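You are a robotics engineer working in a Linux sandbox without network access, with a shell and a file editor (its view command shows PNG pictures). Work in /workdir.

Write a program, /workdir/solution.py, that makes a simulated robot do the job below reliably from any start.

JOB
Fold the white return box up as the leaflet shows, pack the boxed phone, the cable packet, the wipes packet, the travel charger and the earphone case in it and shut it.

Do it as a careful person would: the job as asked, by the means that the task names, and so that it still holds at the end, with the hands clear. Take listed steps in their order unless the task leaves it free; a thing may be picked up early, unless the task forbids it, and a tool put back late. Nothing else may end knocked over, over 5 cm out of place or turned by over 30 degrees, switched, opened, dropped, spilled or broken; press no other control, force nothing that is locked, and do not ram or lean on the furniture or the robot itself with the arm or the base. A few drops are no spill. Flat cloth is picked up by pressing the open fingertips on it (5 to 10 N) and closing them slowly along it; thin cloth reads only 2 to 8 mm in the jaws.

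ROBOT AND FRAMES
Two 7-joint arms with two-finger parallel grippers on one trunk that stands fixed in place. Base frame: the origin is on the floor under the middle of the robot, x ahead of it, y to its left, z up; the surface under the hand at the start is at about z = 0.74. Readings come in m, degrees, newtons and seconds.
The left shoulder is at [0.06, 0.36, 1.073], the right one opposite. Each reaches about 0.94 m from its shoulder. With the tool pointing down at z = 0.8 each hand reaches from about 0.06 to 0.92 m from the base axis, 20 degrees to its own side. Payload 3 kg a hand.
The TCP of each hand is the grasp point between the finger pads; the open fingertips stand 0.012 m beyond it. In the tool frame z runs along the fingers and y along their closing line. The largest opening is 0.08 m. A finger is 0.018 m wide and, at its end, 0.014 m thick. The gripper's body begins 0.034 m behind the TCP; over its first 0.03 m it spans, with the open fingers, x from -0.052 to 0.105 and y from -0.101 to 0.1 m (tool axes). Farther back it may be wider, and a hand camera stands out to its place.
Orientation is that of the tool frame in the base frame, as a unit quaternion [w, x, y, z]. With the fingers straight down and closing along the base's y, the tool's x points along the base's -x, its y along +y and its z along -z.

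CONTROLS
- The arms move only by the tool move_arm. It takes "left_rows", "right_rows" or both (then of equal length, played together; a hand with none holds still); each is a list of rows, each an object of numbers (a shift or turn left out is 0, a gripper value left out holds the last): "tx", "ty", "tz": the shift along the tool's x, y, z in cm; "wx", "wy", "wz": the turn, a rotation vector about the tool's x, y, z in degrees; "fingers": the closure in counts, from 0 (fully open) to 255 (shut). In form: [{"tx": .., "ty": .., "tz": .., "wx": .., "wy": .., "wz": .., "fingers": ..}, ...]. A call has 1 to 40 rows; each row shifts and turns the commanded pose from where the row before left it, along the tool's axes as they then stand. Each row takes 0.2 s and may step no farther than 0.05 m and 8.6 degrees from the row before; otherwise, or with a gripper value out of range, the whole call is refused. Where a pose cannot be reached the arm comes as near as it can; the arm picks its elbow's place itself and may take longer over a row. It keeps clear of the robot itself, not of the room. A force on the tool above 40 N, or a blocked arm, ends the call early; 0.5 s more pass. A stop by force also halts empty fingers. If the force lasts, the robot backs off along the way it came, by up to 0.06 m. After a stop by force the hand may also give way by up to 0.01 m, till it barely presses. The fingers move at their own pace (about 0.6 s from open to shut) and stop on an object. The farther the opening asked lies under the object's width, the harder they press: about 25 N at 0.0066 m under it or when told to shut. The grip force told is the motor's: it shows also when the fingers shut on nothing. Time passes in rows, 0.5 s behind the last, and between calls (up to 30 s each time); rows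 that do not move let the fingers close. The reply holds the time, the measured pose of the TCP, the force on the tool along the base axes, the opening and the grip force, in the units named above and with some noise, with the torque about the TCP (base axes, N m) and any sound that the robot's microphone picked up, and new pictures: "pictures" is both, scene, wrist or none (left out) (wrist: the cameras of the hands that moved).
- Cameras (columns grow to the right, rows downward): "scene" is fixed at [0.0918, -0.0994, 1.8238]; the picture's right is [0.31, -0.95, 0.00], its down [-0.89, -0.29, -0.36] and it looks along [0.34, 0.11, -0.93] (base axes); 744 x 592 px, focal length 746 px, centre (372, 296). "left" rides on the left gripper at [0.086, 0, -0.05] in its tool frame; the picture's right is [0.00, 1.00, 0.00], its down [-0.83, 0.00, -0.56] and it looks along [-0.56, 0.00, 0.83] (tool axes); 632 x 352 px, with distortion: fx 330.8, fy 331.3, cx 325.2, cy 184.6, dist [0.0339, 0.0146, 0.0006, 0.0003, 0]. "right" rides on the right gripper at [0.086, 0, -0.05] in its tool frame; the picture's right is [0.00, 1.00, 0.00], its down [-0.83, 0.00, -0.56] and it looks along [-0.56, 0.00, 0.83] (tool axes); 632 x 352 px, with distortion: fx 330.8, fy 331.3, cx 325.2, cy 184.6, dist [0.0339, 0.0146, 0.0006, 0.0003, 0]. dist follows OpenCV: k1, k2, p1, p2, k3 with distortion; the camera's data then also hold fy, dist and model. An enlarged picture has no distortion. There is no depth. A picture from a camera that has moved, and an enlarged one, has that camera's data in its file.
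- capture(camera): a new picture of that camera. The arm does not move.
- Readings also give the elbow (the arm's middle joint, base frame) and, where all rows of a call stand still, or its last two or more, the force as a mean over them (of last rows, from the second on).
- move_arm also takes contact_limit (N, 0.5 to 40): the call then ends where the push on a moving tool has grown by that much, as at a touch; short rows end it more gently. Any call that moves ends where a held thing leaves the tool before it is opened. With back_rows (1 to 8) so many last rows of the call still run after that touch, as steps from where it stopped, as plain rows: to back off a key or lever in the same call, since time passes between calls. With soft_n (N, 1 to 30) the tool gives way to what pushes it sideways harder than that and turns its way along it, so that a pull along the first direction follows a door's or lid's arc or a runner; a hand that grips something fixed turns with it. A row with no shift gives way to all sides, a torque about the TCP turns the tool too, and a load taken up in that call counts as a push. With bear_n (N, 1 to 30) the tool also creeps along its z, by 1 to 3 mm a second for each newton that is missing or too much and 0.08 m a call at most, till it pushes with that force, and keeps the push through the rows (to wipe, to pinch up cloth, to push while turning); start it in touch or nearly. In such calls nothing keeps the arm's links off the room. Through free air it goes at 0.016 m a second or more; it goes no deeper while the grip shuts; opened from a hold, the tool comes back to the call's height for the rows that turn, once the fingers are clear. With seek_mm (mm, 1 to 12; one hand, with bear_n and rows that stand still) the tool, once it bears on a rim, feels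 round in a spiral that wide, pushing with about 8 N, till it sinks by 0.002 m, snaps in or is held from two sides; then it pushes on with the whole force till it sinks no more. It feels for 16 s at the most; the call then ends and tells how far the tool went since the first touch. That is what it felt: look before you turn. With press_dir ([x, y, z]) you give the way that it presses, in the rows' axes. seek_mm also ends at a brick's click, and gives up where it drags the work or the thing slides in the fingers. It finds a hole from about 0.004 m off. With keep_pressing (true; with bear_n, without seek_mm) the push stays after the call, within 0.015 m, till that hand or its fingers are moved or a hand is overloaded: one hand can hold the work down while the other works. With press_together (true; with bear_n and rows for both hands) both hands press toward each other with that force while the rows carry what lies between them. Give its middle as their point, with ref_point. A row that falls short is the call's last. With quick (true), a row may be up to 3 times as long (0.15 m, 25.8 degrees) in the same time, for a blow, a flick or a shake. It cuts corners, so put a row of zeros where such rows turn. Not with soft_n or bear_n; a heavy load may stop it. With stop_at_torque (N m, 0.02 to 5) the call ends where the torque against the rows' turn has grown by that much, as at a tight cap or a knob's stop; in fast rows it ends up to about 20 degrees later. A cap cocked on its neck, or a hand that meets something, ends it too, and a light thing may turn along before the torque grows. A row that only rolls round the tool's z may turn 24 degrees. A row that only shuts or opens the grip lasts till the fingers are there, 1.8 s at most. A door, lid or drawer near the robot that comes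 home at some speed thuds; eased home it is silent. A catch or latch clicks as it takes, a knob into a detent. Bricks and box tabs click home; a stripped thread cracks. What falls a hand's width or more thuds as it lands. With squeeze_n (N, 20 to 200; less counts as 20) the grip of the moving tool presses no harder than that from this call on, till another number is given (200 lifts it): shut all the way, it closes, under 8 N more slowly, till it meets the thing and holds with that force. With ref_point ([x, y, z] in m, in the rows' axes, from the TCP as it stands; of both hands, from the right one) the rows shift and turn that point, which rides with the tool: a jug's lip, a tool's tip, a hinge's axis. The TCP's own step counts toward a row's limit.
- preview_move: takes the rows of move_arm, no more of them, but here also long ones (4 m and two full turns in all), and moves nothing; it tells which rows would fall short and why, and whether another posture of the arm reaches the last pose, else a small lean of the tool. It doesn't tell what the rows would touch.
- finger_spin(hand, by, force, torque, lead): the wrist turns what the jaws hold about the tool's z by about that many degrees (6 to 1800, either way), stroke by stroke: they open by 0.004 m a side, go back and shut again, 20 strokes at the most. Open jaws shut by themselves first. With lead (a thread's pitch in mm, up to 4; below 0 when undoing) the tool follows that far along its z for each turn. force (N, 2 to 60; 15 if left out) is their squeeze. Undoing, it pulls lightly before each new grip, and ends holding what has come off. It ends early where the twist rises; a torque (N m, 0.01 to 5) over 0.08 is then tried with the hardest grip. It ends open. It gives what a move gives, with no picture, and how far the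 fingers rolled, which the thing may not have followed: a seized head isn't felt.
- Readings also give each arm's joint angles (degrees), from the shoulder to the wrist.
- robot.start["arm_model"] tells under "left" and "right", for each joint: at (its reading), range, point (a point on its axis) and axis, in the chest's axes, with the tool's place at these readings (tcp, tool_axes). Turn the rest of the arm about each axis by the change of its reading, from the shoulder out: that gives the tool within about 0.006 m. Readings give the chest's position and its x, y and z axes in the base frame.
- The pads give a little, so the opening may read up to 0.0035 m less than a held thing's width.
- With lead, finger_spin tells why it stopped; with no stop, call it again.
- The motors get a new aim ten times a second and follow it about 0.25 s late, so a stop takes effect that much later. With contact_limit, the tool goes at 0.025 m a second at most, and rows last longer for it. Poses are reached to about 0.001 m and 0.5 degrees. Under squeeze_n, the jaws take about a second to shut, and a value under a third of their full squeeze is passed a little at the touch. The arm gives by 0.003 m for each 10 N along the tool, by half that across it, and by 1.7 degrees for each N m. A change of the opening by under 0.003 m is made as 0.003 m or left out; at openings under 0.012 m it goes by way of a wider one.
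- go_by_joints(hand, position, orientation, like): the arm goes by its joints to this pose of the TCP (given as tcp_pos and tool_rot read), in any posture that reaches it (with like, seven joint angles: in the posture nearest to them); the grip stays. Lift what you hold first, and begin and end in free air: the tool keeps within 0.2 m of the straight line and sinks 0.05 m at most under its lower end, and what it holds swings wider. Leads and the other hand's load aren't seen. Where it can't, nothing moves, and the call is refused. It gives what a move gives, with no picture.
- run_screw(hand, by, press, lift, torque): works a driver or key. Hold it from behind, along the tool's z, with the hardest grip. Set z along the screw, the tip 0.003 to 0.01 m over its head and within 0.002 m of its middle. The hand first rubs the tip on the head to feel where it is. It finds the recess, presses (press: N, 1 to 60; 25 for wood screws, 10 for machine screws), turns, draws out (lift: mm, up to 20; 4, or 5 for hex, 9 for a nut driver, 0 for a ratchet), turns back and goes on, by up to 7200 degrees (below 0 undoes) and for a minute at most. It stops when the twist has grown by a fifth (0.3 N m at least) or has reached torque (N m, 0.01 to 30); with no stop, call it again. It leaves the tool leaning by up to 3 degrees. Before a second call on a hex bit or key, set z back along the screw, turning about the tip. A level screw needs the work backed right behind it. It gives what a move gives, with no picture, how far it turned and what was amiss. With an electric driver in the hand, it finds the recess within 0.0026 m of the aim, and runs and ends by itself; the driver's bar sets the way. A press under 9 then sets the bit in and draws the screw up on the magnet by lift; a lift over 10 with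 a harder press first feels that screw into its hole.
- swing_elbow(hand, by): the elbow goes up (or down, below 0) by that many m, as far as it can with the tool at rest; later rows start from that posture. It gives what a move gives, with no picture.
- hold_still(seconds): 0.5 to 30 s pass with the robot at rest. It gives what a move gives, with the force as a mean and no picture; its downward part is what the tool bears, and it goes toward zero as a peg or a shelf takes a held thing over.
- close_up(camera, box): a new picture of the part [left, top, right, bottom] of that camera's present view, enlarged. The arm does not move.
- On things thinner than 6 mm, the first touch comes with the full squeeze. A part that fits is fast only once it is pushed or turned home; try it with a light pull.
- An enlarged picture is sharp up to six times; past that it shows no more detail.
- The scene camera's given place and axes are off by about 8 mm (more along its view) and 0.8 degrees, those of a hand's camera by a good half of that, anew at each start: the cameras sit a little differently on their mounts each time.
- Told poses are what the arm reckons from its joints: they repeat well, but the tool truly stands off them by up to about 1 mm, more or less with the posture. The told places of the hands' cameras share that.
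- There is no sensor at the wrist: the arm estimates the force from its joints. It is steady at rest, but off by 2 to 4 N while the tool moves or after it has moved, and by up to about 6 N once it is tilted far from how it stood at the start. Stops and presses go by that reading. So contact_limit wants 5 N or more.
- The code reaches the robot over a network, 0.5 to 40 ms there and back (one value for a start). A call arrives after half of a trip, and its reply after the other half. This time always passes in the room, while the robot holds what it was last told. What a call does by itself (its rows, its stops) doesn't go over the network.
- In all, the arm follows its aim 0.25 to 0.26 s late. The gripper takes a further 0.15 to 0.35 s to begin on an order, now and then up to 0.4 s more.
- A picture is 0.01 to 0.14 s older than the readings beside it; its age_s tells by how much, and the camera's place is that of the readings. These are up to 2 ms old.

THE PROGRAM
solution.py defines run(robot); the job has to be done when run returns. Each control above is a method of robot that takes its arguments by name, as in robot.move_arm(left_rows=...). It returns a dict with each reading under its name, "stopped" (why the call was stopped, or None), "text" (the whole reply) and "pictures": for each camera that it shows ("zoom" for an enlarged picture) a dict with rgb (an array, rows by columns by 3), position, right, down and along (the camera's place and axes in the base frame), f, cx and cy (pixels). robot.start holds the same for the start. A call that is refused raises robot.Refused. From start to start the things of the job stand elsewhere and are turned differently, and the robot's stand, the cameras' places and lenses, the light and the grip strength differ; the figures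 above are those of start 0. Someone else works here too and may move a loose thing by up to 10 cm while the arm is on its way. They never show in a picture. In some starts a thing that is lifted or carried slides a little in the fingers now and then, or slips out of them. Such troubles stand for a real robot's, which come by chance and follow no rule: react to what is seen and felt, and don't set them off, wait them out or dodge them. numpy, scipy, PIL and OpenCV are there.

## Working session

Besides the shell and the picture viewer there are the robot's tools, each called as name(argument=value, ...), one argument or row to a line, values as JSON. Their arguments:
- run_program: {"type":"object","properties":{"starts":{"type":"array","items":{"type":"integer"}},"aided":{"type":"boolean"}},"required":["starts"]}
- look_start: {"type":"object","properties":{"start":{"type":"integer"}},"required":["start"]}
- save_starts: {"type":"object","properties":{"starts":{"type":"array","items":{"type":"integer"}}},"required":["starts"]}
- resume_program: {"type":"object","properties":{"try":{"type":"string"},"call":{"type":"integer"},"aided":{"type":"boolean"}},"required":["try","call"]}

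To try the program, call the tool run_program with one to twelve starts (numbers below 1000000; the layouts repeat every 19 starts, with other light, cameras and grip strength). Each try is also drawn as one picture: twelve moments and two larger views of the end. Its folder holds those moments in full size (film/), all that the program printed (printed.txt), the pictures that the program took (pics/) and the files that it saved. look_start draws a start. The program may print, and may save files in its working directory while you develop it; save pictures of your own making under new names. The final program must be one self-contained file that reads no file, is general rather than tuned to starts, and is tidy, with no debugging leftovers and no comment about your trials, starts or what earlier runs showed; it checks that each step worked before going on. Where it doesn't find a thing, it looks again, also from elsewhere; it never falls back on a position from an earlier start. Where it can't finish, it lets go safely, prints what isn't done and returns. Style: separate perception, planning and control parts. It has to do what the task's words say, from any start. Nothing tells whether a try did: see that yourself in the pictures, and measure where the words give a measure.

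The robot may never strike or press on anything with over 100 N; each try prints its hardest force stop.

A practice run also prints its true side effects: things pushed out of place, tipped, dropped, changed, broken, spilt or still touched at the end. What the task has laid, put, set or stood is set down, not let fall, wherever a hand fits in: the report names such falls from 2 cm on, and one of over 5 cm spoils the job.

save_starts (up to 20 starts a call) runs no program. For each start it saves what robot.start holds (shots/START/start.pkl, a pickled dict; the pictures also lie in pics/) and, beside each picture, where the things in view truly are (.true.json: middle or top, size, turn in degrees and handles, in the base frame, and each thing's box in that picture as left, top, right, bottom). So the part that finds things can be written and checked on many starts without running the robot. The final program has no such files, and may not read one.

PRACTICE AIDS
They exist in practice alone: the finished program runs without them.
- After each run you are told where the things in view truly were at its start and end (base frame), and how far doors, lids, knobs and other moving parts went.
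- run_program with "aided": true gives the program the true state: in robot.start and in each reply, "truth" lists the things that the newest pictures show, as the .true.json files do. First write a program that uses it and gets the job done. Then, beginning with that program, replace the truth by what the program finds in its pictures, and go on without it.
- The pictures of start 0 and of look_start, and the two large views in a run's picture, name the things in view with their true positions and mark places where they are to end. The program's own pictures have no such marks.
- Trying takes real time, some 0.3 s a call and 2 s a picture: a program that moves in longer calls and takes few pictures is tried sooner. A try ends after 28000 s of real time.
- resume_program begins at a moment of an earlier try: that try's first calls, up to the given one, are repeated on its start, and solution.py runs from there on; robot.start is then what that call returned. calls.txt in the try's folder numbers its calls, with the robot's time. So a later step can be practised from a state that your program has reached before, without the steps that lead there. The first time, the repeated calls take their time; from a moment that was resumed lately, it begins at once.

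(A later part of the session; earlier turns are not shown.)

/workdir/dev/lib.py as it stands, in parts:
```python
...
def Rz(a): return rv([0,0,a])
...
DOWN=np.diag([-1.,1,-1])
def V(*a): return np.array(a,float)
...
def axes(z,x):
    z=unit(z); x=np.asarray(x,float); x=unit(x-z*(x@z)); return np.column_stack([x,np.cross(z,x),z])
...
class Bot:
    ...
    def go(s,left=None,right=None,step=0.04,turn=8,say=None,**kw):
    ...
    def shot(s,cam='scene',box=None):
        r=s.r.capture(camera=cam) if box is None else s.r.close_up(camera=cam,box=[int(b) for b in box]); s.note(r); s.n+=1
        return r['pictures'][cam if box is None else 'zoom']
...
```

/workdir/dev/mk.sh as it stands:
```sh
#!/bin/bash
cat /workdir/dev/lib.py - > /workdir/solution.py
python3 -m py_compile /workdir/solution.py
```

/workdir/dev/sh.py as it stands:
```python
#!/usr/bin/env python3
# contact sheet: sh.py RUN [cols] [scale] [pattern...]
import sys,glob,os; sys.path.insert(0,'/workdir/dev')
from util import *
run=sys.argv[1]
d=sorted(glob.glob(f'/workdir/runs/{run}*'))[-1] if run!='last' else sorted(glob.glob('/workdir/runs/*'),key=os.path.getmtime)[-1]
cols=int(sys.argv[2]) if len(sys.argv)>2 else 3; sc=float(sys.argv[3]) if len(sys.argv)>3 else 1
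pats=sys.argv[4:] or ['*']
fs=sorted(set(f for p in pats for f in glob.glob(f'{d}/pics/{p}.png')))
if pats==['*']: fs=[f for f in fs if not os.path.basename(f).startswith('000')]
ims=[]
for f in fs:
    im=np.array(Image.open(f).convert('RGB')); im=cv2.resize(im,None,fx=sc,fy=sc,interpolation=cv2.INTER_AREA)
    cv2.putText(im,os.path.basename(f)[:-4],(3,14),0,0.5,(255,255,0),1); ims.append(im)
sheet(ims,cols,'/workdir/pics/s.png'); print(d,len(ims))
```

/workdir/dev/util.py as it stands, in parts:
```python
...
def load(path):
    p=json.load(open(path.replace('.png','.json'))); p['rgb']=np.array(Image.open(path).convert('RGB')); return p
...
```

View /workdir/pics/leaf.png

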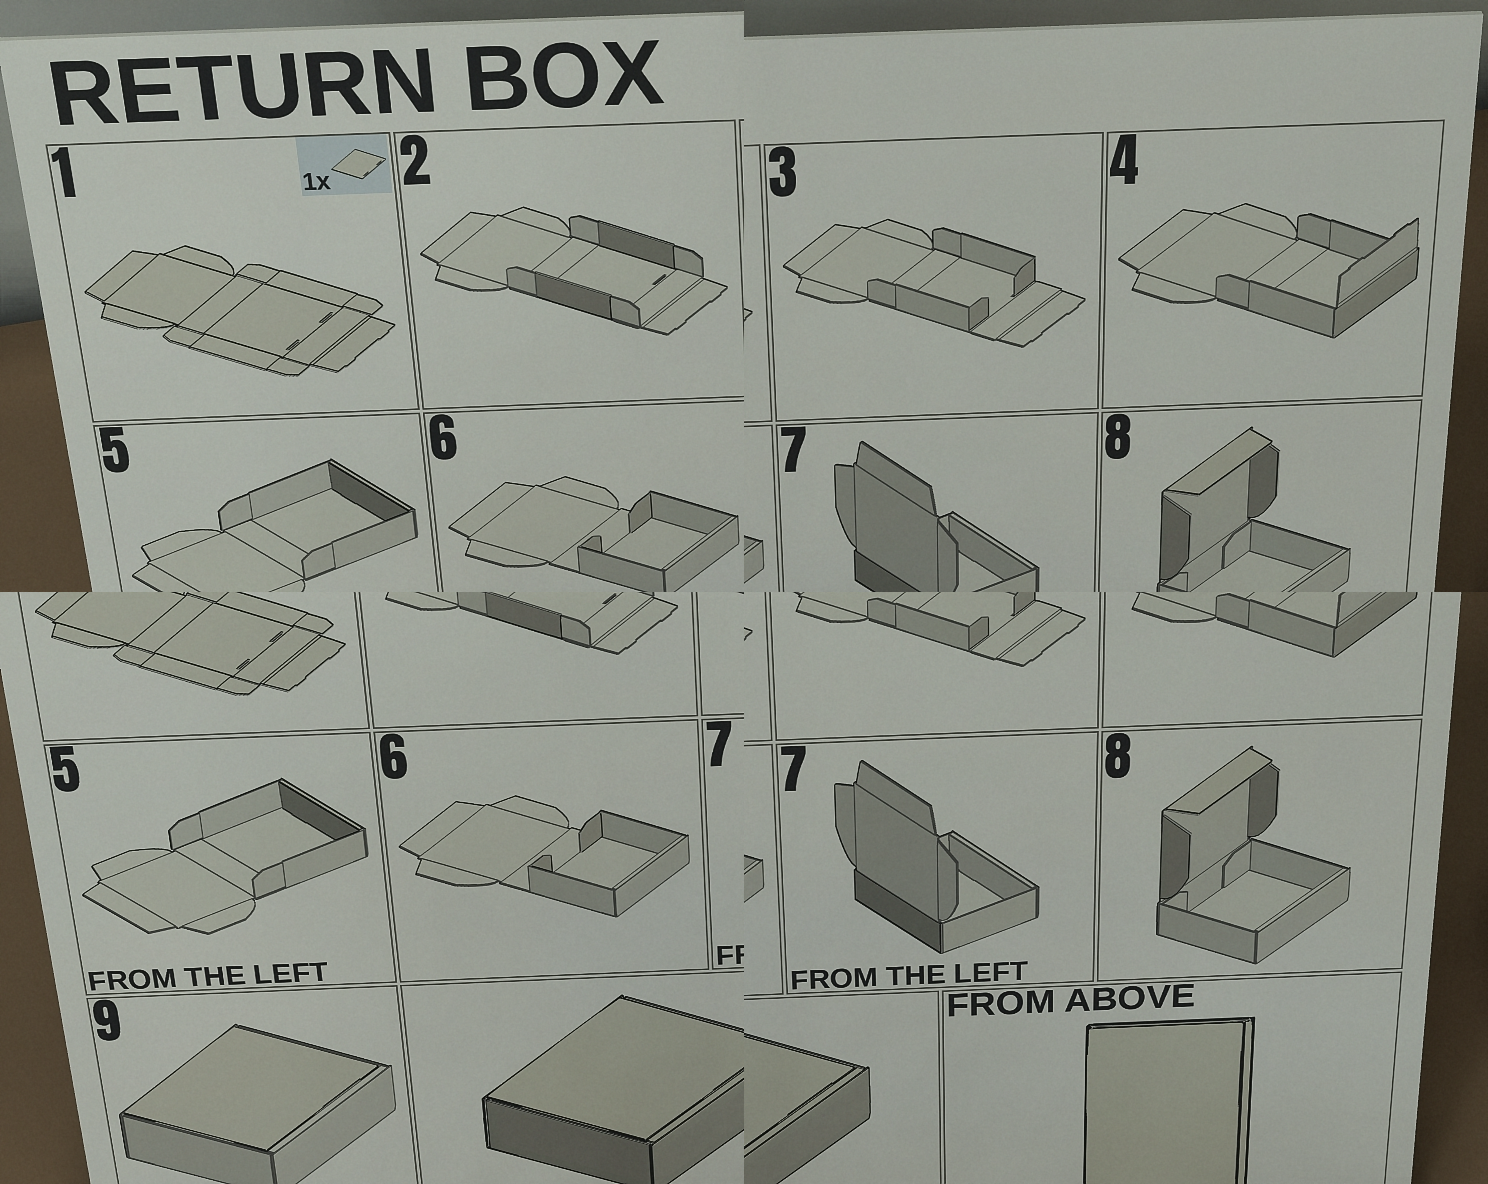

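```bash
cd /workdir; tail -n +92 runs/010_start8/solution.py; echo ------; tail -n +92 runs/011_start8/solution.py; echo -----; tail -n +92 runs/012_start8/solution.py; grep -v "^ *$" runs/010_start8/printed.txt | cut -c1-230 | head -70
```

```text
    return c,R
def run(robot):
    b=Bot(robot); c,B=flatpose(b.T)
    W=lambda *p:c+B@V(*p); D=lambda *p:B@V(*p)
    R0=axes([0,0,-1],D(1,0,0)); RR=R0@Ry(38)
    t=np.radians(3.5); RL=axes(D(-np.sin(t),0,-np.cos(t)),D(0,-1,0))
    y=0
    s=np.sign(RL[:,1]@D(1,0,0)); off=RL@V(0,s*.04,.0124)   # pad's lower edge
    def at(a,r): 
        a=np.radians(a); return W(.1015+r*np.cos(a),y,.0015+r*np.sin(a)-.0004)-off
    b.go(left=[(W(.135,y-.1,.15),RL,0.08),(W(.135,y,.08),RL)],right=[(W(-.085,y+.1,.15),R0,0.08),(W(-.085,y,.08),RR)])
    b.go(left=[(at(0,.06)+[0,0,.015],RL)],right=[(W(-.085,y,.035),RR)],step=.02)
    b.go(left=[(at(0,.06),RL)],right=[(W(-.085,y,.021),RR)],step=.003)
    b.go(right=[(None,None)]*3,bear_n=20,keep_pressing=True); b.sync('right')
    def look(say): 
        p=B.T@(b.meas('left')[0]+off-c); F=B.T@b.force('left'); F2=B.T@b.force('right'); b.shot('left'); print(say,'p',p,'F',F,'FR',F2,end=''); b.angles()
    r1=.053
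    for pre in (.004,.006):
        r0=r1-pre
        b.go(left=[(at(0,r1+.004),RL)],step=.002)
        b.go(left=[(at(0,r0),RL)]+[(None,None)]*3,step=.001); look(f'pre{pre}')
        a0=0
        for a in (4,7,10,15,20,30,40):
            b.go(left=[(at(x,r0),RL) for x in np.linspace(a0,a,4)]+[(None,None)]*3); look(a); a0=a
            if a>=7 and b.T['right side']['now']<a/4: break
        else: 
            b.go(left=[(at(30,r1+.02),RL)],step=.003); look('rel'); return
        b.go(left=[(at(a,r1+.004),RL)],step=.002)
------
    return c,R
def run(robot):
    b=Bot(robot); c,B=V(0.5022,-0.0136,0.74),Rz(176.63)
    W=lambda *p:c+B@V(*p); D=lambda *p:B@V(*p)
    RL=axes([0,0,-1],D(1,0,0)); y=0
    def at(a,r): 
        a=np.radians(a); return W(.1015+r*np.cos(a)+.009*(1 if a<2.4 else 1)+.0015,y,.003+r*np.sin(a)+.0124)
    def look(say): 
        F=B.T@b.force('left'); b.shot('left'); print(say,'F',F,end=''); b.angles()
    p=b.meas('left')[0]
    b.go(left=[(p+[0,0,.06],None),(W(.19,0,.1),RL,.04),(W(.19,0,.04),RL)])
    b.go(left=[(at(3,.075),RL),(at(3,.05),RL)],step=.004)
    low=5
    for top in (60,90,90,120,150,175):
        b.go(left=[(at(low,.045),RL)],step=.005)
        b.go(left=[(at(a,.042),RL) for a in range(low,top+1,5)]+[(None,None)]*4); look(top)
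        if top==150: robot.hold_still(seconds=10)
        b.go(left=[(at(a,.042),RL) for a in range(top,low,-10)]+[(at(low,.065),RL)]); look('rel')
        if top==150: robot.hold_still(seconds=20); look('rel+20')
-----
    return c,R
def run(robot):
    b=Bot(robot); c,B=V(0.5022,-0.0136,0.74),Rz(176.63)
    W=lambda *p:c+B@V(*p); D=lambda *p:B@V(*p)
    RL=axes([0,0,-1],D(1,0,0)); y=0
    def at(a,r): 
        a=np.radians(a); return W(.1015+r*np.cos(a)+.009+.0015,y,.003+r*np.sin(a)+.0124)
    def look(say): 
        b.shot('left'); print(say,b.T['right side']['now'],b.T['right back ear']['now'],end=' | ')
    p=b.meas('left')[0]
    b.go(left=[(p+[0,0,.06],None),(W(.19,0,.1),RL,.04),(W(.19,0,.04),RL)])
    b.go(left=[(at(3,.075),RL),(at(3,.05),RL)],step=.004)
    low=5
    for top,hold in ((90,0),(90,5),(90,10),(90,20),(90,60),(90,120),(110,0),(110,30),(130,0),(130,10),(130,30)):
        b.go(left=[(at(low,.045),RL)],step=.005)
        b.go(left=[(at(a,.042),RL) for a in list(range(low,top,10))+[top]]+[(None,None)]*2); look(f'\n{top} hold {hold}')
        while hold>0: robot.hold_still(seconds=min(hold,30)); hold-=30
        b.go(left=[(at(a,.042),RL) for a in range(top,low,-10)]+[(at(low,.065),RL)]); look('rel')
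    for k in range(3): robot.hold_still(seconds=30)
    look('later')
pre0.004 p [0.154  0.0007 0.0005] F [7.6867 2.1553 2.5   ] FR [-8.0978 -0.2762 18.3   ]   ANG  {} [[0.502, -0.014, 0.741], 177.0, 0]
4 p [0.1538 0.0008 0.0028] F [ 7.4636  0.8399 -0.6   ] FR [-8.0097 -0.0706 18.3   ]   ANG  {'right side': 2.2} [[0.502, -0.014, 0.741], 177.0, 0]
7 p [0.1537 0.0004 0.0046] F [10.7284  3.2358 -1.9   ] FR [-8.2035 -0.1822 18.1   ]   ANG  {'right side': 4.4} [[0.502, -0.014, 0.741], 177.0, 0]
10 p [0.1534 0.0003 0.0069] F [ 7.9392  1.2686 -3.6   ] FR [-8.2035 -0.1822 18.2   ]   ANG  {'right side': 6.8} [[0.502, -0.014, 0.741], 177.0, 0]
15 p [0.1528 0.0004 0.0111] F [10.4584  1.0161 -3.2   ] FR [-8.1976 -0.282  18.2   ]   ANG  {'right side': 10.4} [[0.502, -0.014, 0.742], 177.0, 0]
20 p [0.1523 0.0005 0.0152] F [11.7444  1.2921 -3.5   ] FR [-8.2915 -0.3877 18.4   ]   ANG  {'right side': 12.6, 'left side': 0.7} [[0.502, -0.014, 0.743], 177.0, 1]
30 p [0.144  0.0002 0.0247] F [ 2.2138  1.5327 -1.7   ] FR [-7.8922 -0.3642 17.7   ]   ANG  {'right side': 4.5, 'left side': 1.0} [[0.502, -0.014, 0.741], 177.0, 0]
pre0.006 p [0.1537 0.0011 0.0002] F [14.4808  4.1578  5.5   ] FR [-8.4853 -0.4993 16.9   ]   ANG  {'right side': 6.2, 'left side': 1.0} [[0.502, -0.014, 0.741], 177.0, 0]
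4 p [0.1535 0.0011 0.0013] F [15.203   3.7996 -0.1   ] FR [-8.4794 -0.5991 17.1   ]   ANG  {'right side': 7.0, 'left side': 1.0} [[0.502, -0.014, 0.741], 177.0, 0]
7 p [0.1533 0.0009 0.004 ] F [10.8459  1.2393 -2.8   ] FR [-8.4794 -0.5991 17.2   ]   ANG  {'right side': 10.0, 'left side': 1.0} [[0.502, -0.013, 0.741], 177.0, 0]
10 p [0.1527 0.0009 0.0065] F [10.4877  2.2199 -3.2   ] FR [-8.5734 -0.7048 17.2   ]   ANG  {'right side': 12.8, 'left side': 1.0} [[0.502, -0.013, 0.741], 177.0, 0]
15 p [0.1518 0.0005 0.0099] F [12.2435 -0.3814 -1.8   ] FR [-8.5734 -0.7048 17.    ]   ANG  {'right side': 16.9, 'left side': 1.0} [[0.502, -0.013, 0.741], 177.0, 0]
20 p [0.1505 0.0006 0.014 ] F [14.7451 -0.3344 -2.9   ] FR [-8.7789 -0.6168 16.9   ]   ANG  {'right side': 21.3, 'left side': 1.0} [[0.502, -0.013, 0.741], 177.0, 0]
30 p [0.1466 0.0005 0.0221] F [11.4743  0.7754 -1.3   ] FR [-8.7731 -0.7166 16.9   ]   ANG  {'right side': 31.5, 'left side': 1.0} [[0.502, -0.013, 0.741], 177.0, 0]
40 p [0.1413 0.0005 0.0293] F [10.8401 -0.3638  1.2   ] FR [-8.7789 -0.6168 17.    ]   ANG  {'right side': 41.5, 'left side': 1.0} [[0.502, -0.013, 0.741], 177.0, 0]
rel p [0.165  0.0005 0.0356] F [-0.9044  1.7499 -0.9   ] FR [-7.7807 -0.558  18.3   ]   ANG  {'right side': 17.2, 'left side': 1.0} [[0.502, -0.013, 0.741], 177.0, 0]
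```

```bash
cd /workdir; python3 -c "
from PIL import Image
for f in ['top','rect','all0','blank']: print(f,Image.open('pics/'+f+'.png').size)
"; ls shots/0 shots/0/pics; python3 -c "import mujoco" ; python3 -c "import matplotlib; print(matplotlib.__version__)"; pip list 2>/dev/null | head -40
```

```text
top (2000, 1670)
rect (1867, 1134)
all0 (2232, 1184)
blank (1488, 1184)
shots/0:
pics
start.pkl

shots/0/pics:
000_left.json
000_left.png
000_left.true.json
000_right.json
000_right.png
000_right.true.json
000_scene.json
000_scene.png
000_scene.true.jsonTraceback (most recent call last):
  File "<string>", line 1, in <module>
    import matplotlib; print(matplotlib.__version__)
    ^^^^^^^^^^^^^^^^^
ModuleNotFoundError: No module named 'matplotlib'
```

View /workdir/pics/top.png

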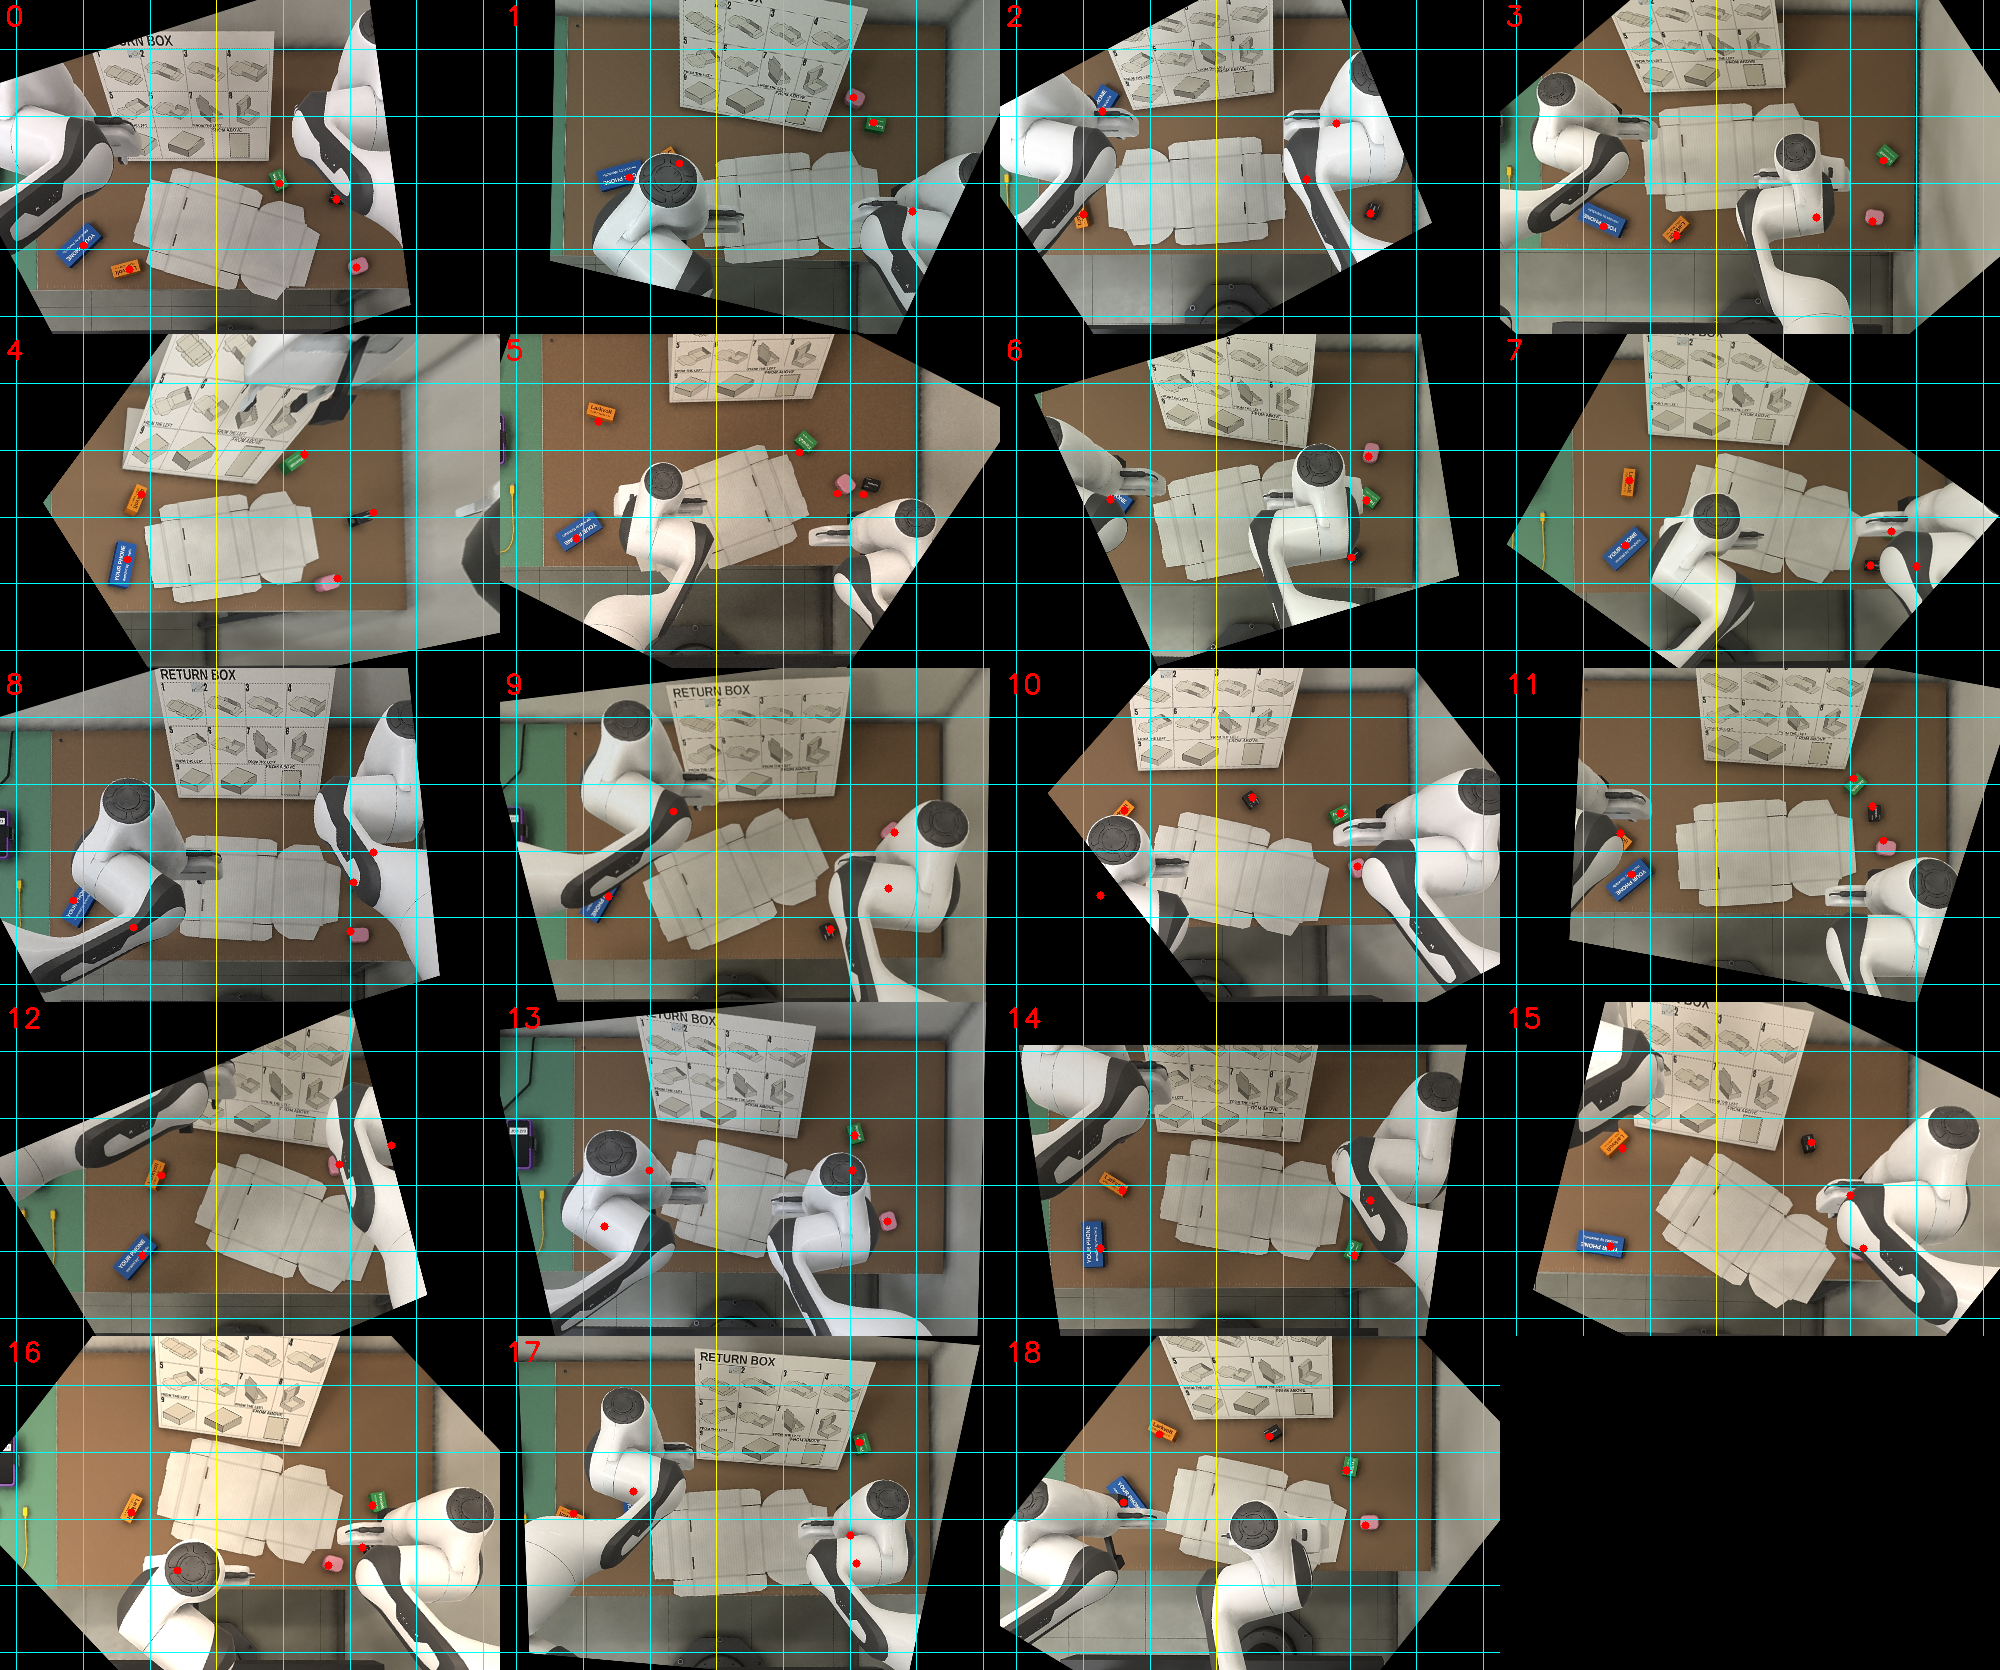

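```bash
cd /workdir; python3 -c "import mujoco; print(mujoco.__version__)"; python3 -c "
import pickle; s=pickle.load(open('shots/8/start.pkl','rb')); print(s.keys()); import json; print(json.dumps(s['arm_model'])[:2500])"
dev/mk.sh <<'E'
def run(robot):
    b=Bot(robot)
    # look at the right gripper with the left camera
    RR=axes([0,0,-1],[1,0,0])
    RL=axes([0,-1,0.3],[0,0,1])
    b.go(left=[(V(.5,.22,1.0),RL,.08)],right=[(V(.5,-.02,.93),DOWN,0.08)],say='look')
    b.shot('left')
    b.go(right=[(None,Rz(-90)@DOWN,0.08)]); b.shot('left')
    b.go(right=[(None,Rz(-135)@DOWN,0.0)]); b.shot('left')
    b.go(right=[(None,Rz(90)@DOWN@np.eye(3),0.0)] if False else [(None,DOWN),(None,Rz(90)@DOWN)]); b.shot('left')
    # how near the hands may come
    RL=axes([0,0,-1],[0,1,0]); RR=axes([0,0,-1],[0,-1,0])
    b.go(left=[(V(.5,.2,.9),RL)],right=[(V(.5,-.2,.93),DOWN),(V(.5,-.2,.9),RR)],say='pre')
    for y in (.10,.08,.07,.06,.055):
        r=b.go(left=[(V(.5,y,.9),RL)],right=[(V(.5,-y,.9),RR)],step=.01,say=f'y{y}')
    b.shot('scene')
    b.go(left=[(V(.5,.2,.9),RL)],right=[(V(.5,-.2,.9),RR)])
    RL=axes([0,0,-1],[1,0,0])
    r=robot.preview_move(left_rows=[dict(wz=90)]); print(r['text'])
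    r=robot.preview_move(left_rows=[dict(wz=-90)]); print(r['text'])
    r=robot.preview_move(right_rows=[dict(wz=90)]); print(r['text'])
    r=robot.preview_move(right_rows=[dict(wz=-90)]); print(r['text']); print({k:v for k,v in r.items() if k!='text'})
E
```

```text
3.10.0
dict_keys(['stopped', 'text', 't', 'left_tcp_pos', 'left_tool_rot', 'left_ft_force', 'left_ft_torque', 'left_gripper_width', 'left_finger_force', 'left_joint angles', 'left_elbow', 'right_tcp_pos', 'right_tool_rot', 'right_ft_force', 'right_ft_torque', 'right_gripper_width', 'right_finger_force', 'right_joint angles', 'right_elbow', 'chest position', 'chest axes', 'pictures', 'arm_model'])
{"left": {"at": [31.77, -15.18, 8.77, 135.5, 2.65, 59.52, 38.89], "range": [[-164.0, 164.0], [-99.0, 99.0], [-164.0, 164.0], [6.0, 174.0], [-164.0, 164.0], [-33.0, 179.0], [-209.0, 119.0]], "point": [[0.06, 0.36, 0.0], [0.06, 0.36, 0.0], [-0.0103, 0.4036, 0.305], [0.0499, 0.3514, 0.3263], [0.3376, 0.1144, 0.2027], [0.3376, 0.1144, 0.2027], [0.4062, 0.0591, 0.0957]], "axis": [[0.0, 0.0, -1.0], [0.5265, 0.8502, 0.0], [0.2226, -0.1379, -0.9651], [0.6455, 0.7627, 0.0399], [-0.6708, 0.5412, 0.507], [0.6279, 0.7783, 0.0], [-0.0003, 0.0002, 1.0]], "slides": [false, false, false, false, false, false, false], "tcp": [0.4062, 0.0591, -0.0043], "tool_axes": [[-1.0, 0.0001, -0.0003], [0.0001, 1.0, -0.0002], [0.0003, -0.0002, -1.0]]}, "right": {"at": [-1.29, -10.63, 4.84, 134.72, 1.08, 55.88, 2.82], "range": [[-164.0, 164.0], [-99.0, 99.0], [-164.0, 164.0], [6.0, 174.0], [-164.0, 164.0], [-33.0, 179.0], [-209.0, 119.0]], "point": [[0.06, -0.36, 0.0], [0.06, -0.36, 0.0], [0.0017, -0.3587, 0.3106], [0.0826, -0.3535, 0.3257], [0.4463, -0.3338, 0.1786], [0.4463, -0.3338, 0.1786], [0.5342, -0.3294, 0.0716]], "axis": [[0.0, 0.0, 1.0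], [0.0224, 0.9997, 0.0], [-0.1845, 0.0041, 0.9828], [-0.0605, 0.998, -0.0156], [0.8268, 0.0414, -0.561], [-0.05, 0.9988, 0.0], [0.0, 0.0, -1.0]], "slides": [false, false, false, false, false, false, false], "tcp": [0.5342, -0.3294, -0.0284], "tool_axes": [[-1.0, -0.0009, 0.0], [-0.0009, 1.0, 0.0], [0.0, 0.0, -1.0]]}}
```

run_program(
  starts=[8],
  aided=true,
)

```text
start 8: the program ran to its end; ended at 28 s after 20 calls; force stops 0; side effects: none; picture: runs/014_start8/film.png
truly, at the start (base frame, m): white return box middle [0.502, -0.014, 0.741], turned 177.0 degrees; boxed phone middle [0.452, 0.429, 0.748], turned -30.0 degrees; white return box inside top [0.502, -0.015, 0.743], turned 177.0 degrees; cable packet middle [0.37, 0.25, 0.75], turned -161.0 degrees; wipes packet middle [0.507, -0.411, 0.749], turned -101.0 degrees; travel charger middle [0.595, -0.471, 0.751], turned -32.0 degrees; earphone case middle [0.358, -0.402, 0.751], turned -89.0 degrees; white return box lid flap middle [0.484, -0.323, 0.741], turned to 0.0 degrees (shut 90.0, open 0.0); white return box lid middle [0.49, -0.225, 0.741], turned to 0.0 degrees (shut 90.0, open 0.0); white return box left lid wing middle [0.607, -0.235, 0.741], turned to 0.0 degrees (shut 90.0, open 0.0); white return box right front ear middle [0.381, 0.101, 0.741], turned to -0.0 degrees (shut 90.0, open 0.0); white return box right side middle [0.374, -0.006, 0.741], turned to 0.0 degrees (shut 90.0, open 0.0); white return box front wall middle [0.509, 0.094, 0.741], turned to -0.0 degrees (shut 90.0, open 0.0); white return box wall top middle [0.51, 0.124, 0.741], turned to -0.0 degrees (shut 90.0, open 0.0); white return box inner wall middle [0.512, 0.153, 0.741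], turned to -0.0 degrees (shut 90.0, open 0.0); white return box right lid wing middle [0.372, -0.221, 0.741], turned to 0.0 degrees (shut 90.0, open 0.0)
truly, at the end (base frame, m): white return box middle [0.502, -0.014, 0.741], turned 177.0 degrees; boxed phone middle [0.452, 0.429, 0.748], turned -30.0 degrees; white return box inside top [0.502, -0.015, 0.743], turned 177.0 degrees; cable packet middle [0.37, 0.25, 0.75], turned -161.0 degrees; wipes packet middle [0.507, -0.411, 0.749], turned -101.0 degrees; travel charger middle [0.595, -0.471, 0.751], turned -32.0 degrees; earphone case middle [0.358, -0.402, 0.751], turned -89.0 degrees; white return box lid middle [0.49, -0.225, 0.741], turned to 0.0 degrees (shut 90.0, open 0.0); white return box back wall middle [0.496, -0.122, 0.741], turned to -0.0 degrees (shut 90.0, open 0.0); white return box inner wall middle [0.512, 0.153, 0.741], turned to -0.0 degrees (shut 90.0, open 0.0); white return box wall top middle [0.51, 0.124, 0.741], turned to -0.0 degrees (shut 90.0, open 0.0); white return box left lid wing middle [0.607, -0.235, 0.741], turned to 0.0 degrees (shut 90.0, open 0.0); white return box left back ear middle [0.624, -0.129, 0.741], turned to 0.0 degrees (shut 90.0, open 0.0); white return box front wall middle [0.509, 0.094, 0.741], turned to -0.0 degrees (shut 90.0, open 0.0); white return box lid flap middle [0.484, -0.323, 0.741], turned to 0.0 degrees (shut 90.0, open 0.0); white return box right front ear middle [0.381, 0.101, 0.741], turned to -0.0 degrees (shut 90.0, open 0.0)
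truly, parts that move: white return box lid flap turns from 90 (shut) to 0 (open) degrees: 0 at the start, 0 to 0 on the way, 0 at the end; white return box lid turns from 90 (shut) to 0 (open) degrees: 0 at the start, 0 to 0 on the way, 0 at the end; white return box left lid wing turns from 90 (shut) to 0 (open) degrees: 0 at the start, 0 to 0 on the way, 0 at the end; white return box right front ear turns from 90 (shut) to 0 (open) degrees: -0 at the start, -0 to -0 on the way, -0 at the end; white return box right side turns from 90 (shut) to 0 (open) degrees: 0 at the start, 0 to 0 on the way, 0 at the end; white return box front wall turns from 90 (shut) to 0 (open) degrees: -0 at the start, -0 to -0 on the way, -0 at the end; white return box wall top turns from 90 (shut) to 0 (open) degrees: -0 at the start, -0 to -0 on the way, -0 at the end; white return box inner wall turns from 90 (shut) to 0 (open) degrees: -0 at the start, -0 to -0 on the way, -0 at the end
': 177.0}, {'name': 'cable packet', 'centre': [0.37, 0.25, 0.75], 'size': [0.08, 0.034, 0.02], 'yaw': -161.0, 'tilt': 0, 'foot_top_z': [0.74, 0.76]}, {'name': 'wipes packet', 'centre': [0.507, -0.411, 0.749], 'size': [0.055, 0.04, 0.018], 'yaw': -101.0, 'tilt': 0, 'foot_top_z': [0.74, 0.758]}, {'name': 'travel charger', 'centre': [0.595, -0.471, 0.751], 'size': [0.046, 0.034, 0.022], 'yaw': -32.0, 'tilt': 0, 'foot_top_z': [0.74, 0.762]}, {'name': 'earphone case', 'centre': [0.358, -0.402, 0.751], 'size': [0.054, 0.042, 0.022], 'yaw': -89.0, 'tilt': 0, 'foot_top_z': [0.74, 0.762]}, {'name': 'white return box lid', 'centre': [0.49, -0.225, 0.741], 'moves': 'turns', 'axis': [-1.0, 0.06, 0.0], 'pivot': [0.494, -0.148, 0.741], 'now': 0.0, 'shut_open': [90.0, 0.0]}, {'name': 'white return box back wall', 'centre':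 [0.496, -0.122, 0.741], 'moves': 'turns', 'axis': [-1.0, 0.06, 0.0], 'pivot': [0.497, -0.095, 0.741], 'now': -0.0, 'shut_open': [90.0, 0.0]}, {'name': 'white return box inner wall', 'centre': [0.512, 0.153, 0.741], 'handles': [[0.513, 0.172, 0.741]], 'moves': 'turns', 'axis': [1.0, -0.06, 0.0], 'pivot': [0.511, 0.127, 0.741], 'now': -0.0, 'shut_open': [90.0, 0.0]}, {'name': 'white return box wall top', 'centre': [0.51, 0.124, 0.741], 'moves': 'turns', 'axis': [1.0, -0.06, 0.0], 'pivot': [0.51, 0.121, 0.741], 'now': -0.0, 'shut_open': [90.0, 0.0]}, {'name': 'white return box left lid wing', 'centre': [0.607, -0.235, 0.741], 'handles': [[0.623, -0.248, 0.741]], 'moves': 'turns', 'axis': [-0.06, -1.0, 0.0], 'pivot': [0.587, -0.23, 0.741], 'now': 0.0, 'shut_open': [90.0, 0.0]}, {'name': 'white return box left back ear', 'centre': [0.624, -0.129, 0.741], 'handles': [[0.612, -0.151, 0.741]], 'moves': 'turns', 'axis': [-1.0, 0.06, 0.0], 'pivot': [0.626, -0.099, 0.741], 'now': 0.0, 'shut_open': [90.0, 0.0]}, {'name': 'white return box front wall', 'centre': [0.509, 0.094, 0.741], 'moves': 'turns', 'axis': [1.0, -0.06, 0.0], 'pivot': [0.507, 0.068, 0.741], 'now': -0.0, 'shut_open': [90.0, 0.0]}, {'name': 'white return box lid flap', 'centre': [0.484, -0.323, 0.741], 'handles': [[0.483, -0.338, 0.741]], 'moves': 'turns', 'axis': [-1.0, 0.06, 0.0], 'pivot': [0.485, -0.301, 0.741], 'now': 0.0, 'shut_open': [90.0, 0.0]}, {'name': 'white return box right front ear', 'centre': [0.381, 0.101, 0.741], 'handles': [[0.386, 0.123, 0.741]], 'moves': 'turns', 'axis': [1.0, -0.06, 0.0], 'pivot': [0.378, 0.072, 0.741], 'now': -0.0, 'shut_open': [90.0, 0.0]}], 'pictures': {}}
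```

```bash
cd /workdir; cut -c1-260 runs/014_start8/printed.txt | grep -v "^{" | head -70; python3 dev/sh.py 014 2 1.3
```

```text
[1] t=4.0 look
      left p [0.5    0.22   1.0002] err mm [0.  0.  0.2] deg [ 0.   0.1 -0.1] F [-2.4 -3.7  0.1] w 0.08 q [7.7, 21.9, -19.5, 136.5, 89.6, 116.0, 23.7]
      right p [ 0.4996 -0.02    0.9304] err mm [-0.4  0.   0.4] deg [0.  0.  0.1] F [1.  1.9 0. ] w 0.08 q [16.5, 13.1, 21.5, 125.2, -7.0, 42.8, 42.6]
[5] t=9.4  right hand out of reach, approached as far as the arm can: row 6 (row 6: joint 2, 7 at its end (1 is at the shoulder); short by 0.001 m and 8.0 degrees)
      right p [ 0.4997 -0.0211  0.9301] err mm [-0.3 -1.1  0.1] deg [0.1 0.  8.1] F [0.7 1.6 0.9] w 0.0 q [109.1, 98.8, -102.1, 118.7, 92.1, 104.9, 118.6]
[9] t=21.5 pre left hand out of reach, approached as far as the arm can: row 20 (row 20: joint 3, 5 at its end (1 is at the shoulder); short by 0.004 m and 8.0 degrees)
      left p [0.4986 0.2027 0.9172] err mm [-1.4  2.7 17.2] deg [  0.7 -25.7 -18.6] F [-0.7 -3.  -0.6] w 0.08 q [-138.7, -11.1, 164.3, 127.7, 163.4, -18.0, 112.5]
      right p [ 0.5243 -0.1997  0.9101] err mm [24.3  0.3 10.1] deg [  0.3  -0.  -22. ] F [0.9 1.4 0.8] w 0.0 q [102.9, 66.0, -89.6, 132.6, 72.4, 73.9, -95.1]
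[10] t=23.8 y0.1 left hand out of reach, approached as far as the arm can: row 6 (row 6: joint 5, 7 at its end (1 is at the shoulder); short by 0.012 m and 1.0 degrees)
      left p [0.4847 0.1569 0.9136] err mm [-15.3  56.9  13.6] deg [  0.7 -25.8 -19. ] F [ 0.4 -3.5 -1.6] w 0.08 q [-124.3, -13.6, 156.4, 126.2, 163.1, -18.8, 119.4]
      right p [ 0.5467 -0.1447  0.9097] err mm [ 46.7 -44.7   9.7] deg [  0.2   0.1 -22.2] F [0.9 0.9 0.5] w 0.0 q [98.9, 47.5, -79.1, 126.2, 57.6, 59.3, -81.8]
[11] t=24.6 y0.08 left hand out of reach, approached as far as the arm can: row 1 (row 1: joint 5, 7 at its end (1 is at the shoulder); short by 0.006 m and 0.0 degrees)
      left p [0.4839 0.1523 0.9137] err mm [-16.1  72.3  13.7] deg [  0.3 -25.3 -19.5] F [ 1.5 -3.5 -2.1] w 0.08 q [-125.8, -13.7, 158.1, 125.6, 164.2, -19.2, 117.8]
      right p [ 0.5503 -0.135   0.9099] err mm [ 50.3 -55.    9.9] deg [  0.2   0.1 -22.3] F [1.5 1.3 1.7] w 0.0 q [98.5, 48.7, -78.8, 124.7, 58.3, 60.4, -81.1]
[12] t=25.3 y0.07 left hand out of reach, approached as far as the arm can: row 1 (row 1: joint 5, 7 at its end (1 is at the shoulder); short by 0.006 m and 0.0 degrees)
      left p [0.483  0.1494 0.9138] err mm [-17.   79.4  13.8] deg [  0.3 -25.3 -19.5] F [ 0.4 -3.8 -1.2] w 0.08 q [-125.0, -13.9, 157.7, 125.5, 164.2, -19.4, 118.5]
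      right p [ 0.555  -0.1247  0.9099] err mm [ 55.  -54.7   9.9] deg [  0.2   0.1 -22.2] F [0.3 0.2 1.2] w 0.0 q [97.7, 49.0, -77.8, 123.0, 58.1, 60.7, -79.9]
[13] t=26.0 y0.06 left hand out of reach, approached as far as the arm can: row 1 (row 1: joint 5, 7 at its end (1 is at the shoulder); short by 0.006 m and 0.0 degrees)
      left p [0.4823 0.1453 0.9137] err mm [-17.7  85.3  13.7] deg [  0.2 -25.3 -19.9] F [ 2.3 -2.9  0.9] w 0.08 q [-124.9, -14.1, 158.0, 125.2, 164.3, -19.5, 118.2]
      right p [ 0.5588 -0.1158  0.9099] err mm [ 58.8 -55.8   9.9] deg [  0.2   0.1 -22.2] F [0.3 2.  1.2] w 0.0 q [97.1, 49.3, -77.0, 121.5, 57.9, 61.0, -78.9]
[14] t=26.8 y0.055
      left p [0.4814 0.1419 0.9141] err mm [-18.6  86.9  14.1] deg [ -0.2 -24.8 -20.4] F [ 0.3 -2.8 -2.9] w 0.08 q [-126.9, -14.1, 160.2, 124.7, 164.8, -19.9, 117.3]
      right p [ 0.5608 -0.1122  0.9101] err mm [ 60.8 -57.2  10.1] deg [  0.3   0.  -22.2] F [0.8 0.7 0.3] w 0.0 q [96.7, 49.4, -76.7, 120.8, 57.9, 61.1, -78.5]
[16] t=27.9  left hand out of reach, approached as far as the arm can: row 2 (row 2: joint 3, 5 at its end (1 is at the shoulder); short by 0.013 m and 1.0 degrees)
      left p [0.4985 0.1966 0.9178] err mm [-1.5 -3.4 17.8] deg [  0.7 -26.1 -19.9] F [ 1.4 -5.3 -1.3] w 0.08 q [-137.3, -11.2, 163.6, 127.5, 163.6, -17.7, 111.6]
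      right p [ 0.5326 -0.1788  0.91  ] err mm [32.6 21.2 10. ] deg [  0.4   0.1 -22.2] F [ 0.   2.2 -0.2] w 0.0 q [101.0, 46.3, -82.2, 131.4, 58.1, 58.1, -85.9]
every row is in reach
left hand would fall short: row 1 (row 1: joint 3, 5, 7 at its end (1 is at the shoulder); short by 0.002 m and 83.0 degrees; another posture of the arm reaches the last pose)
every row is in reach
every row is in reach
/workdir/runs/014_start8 5
```

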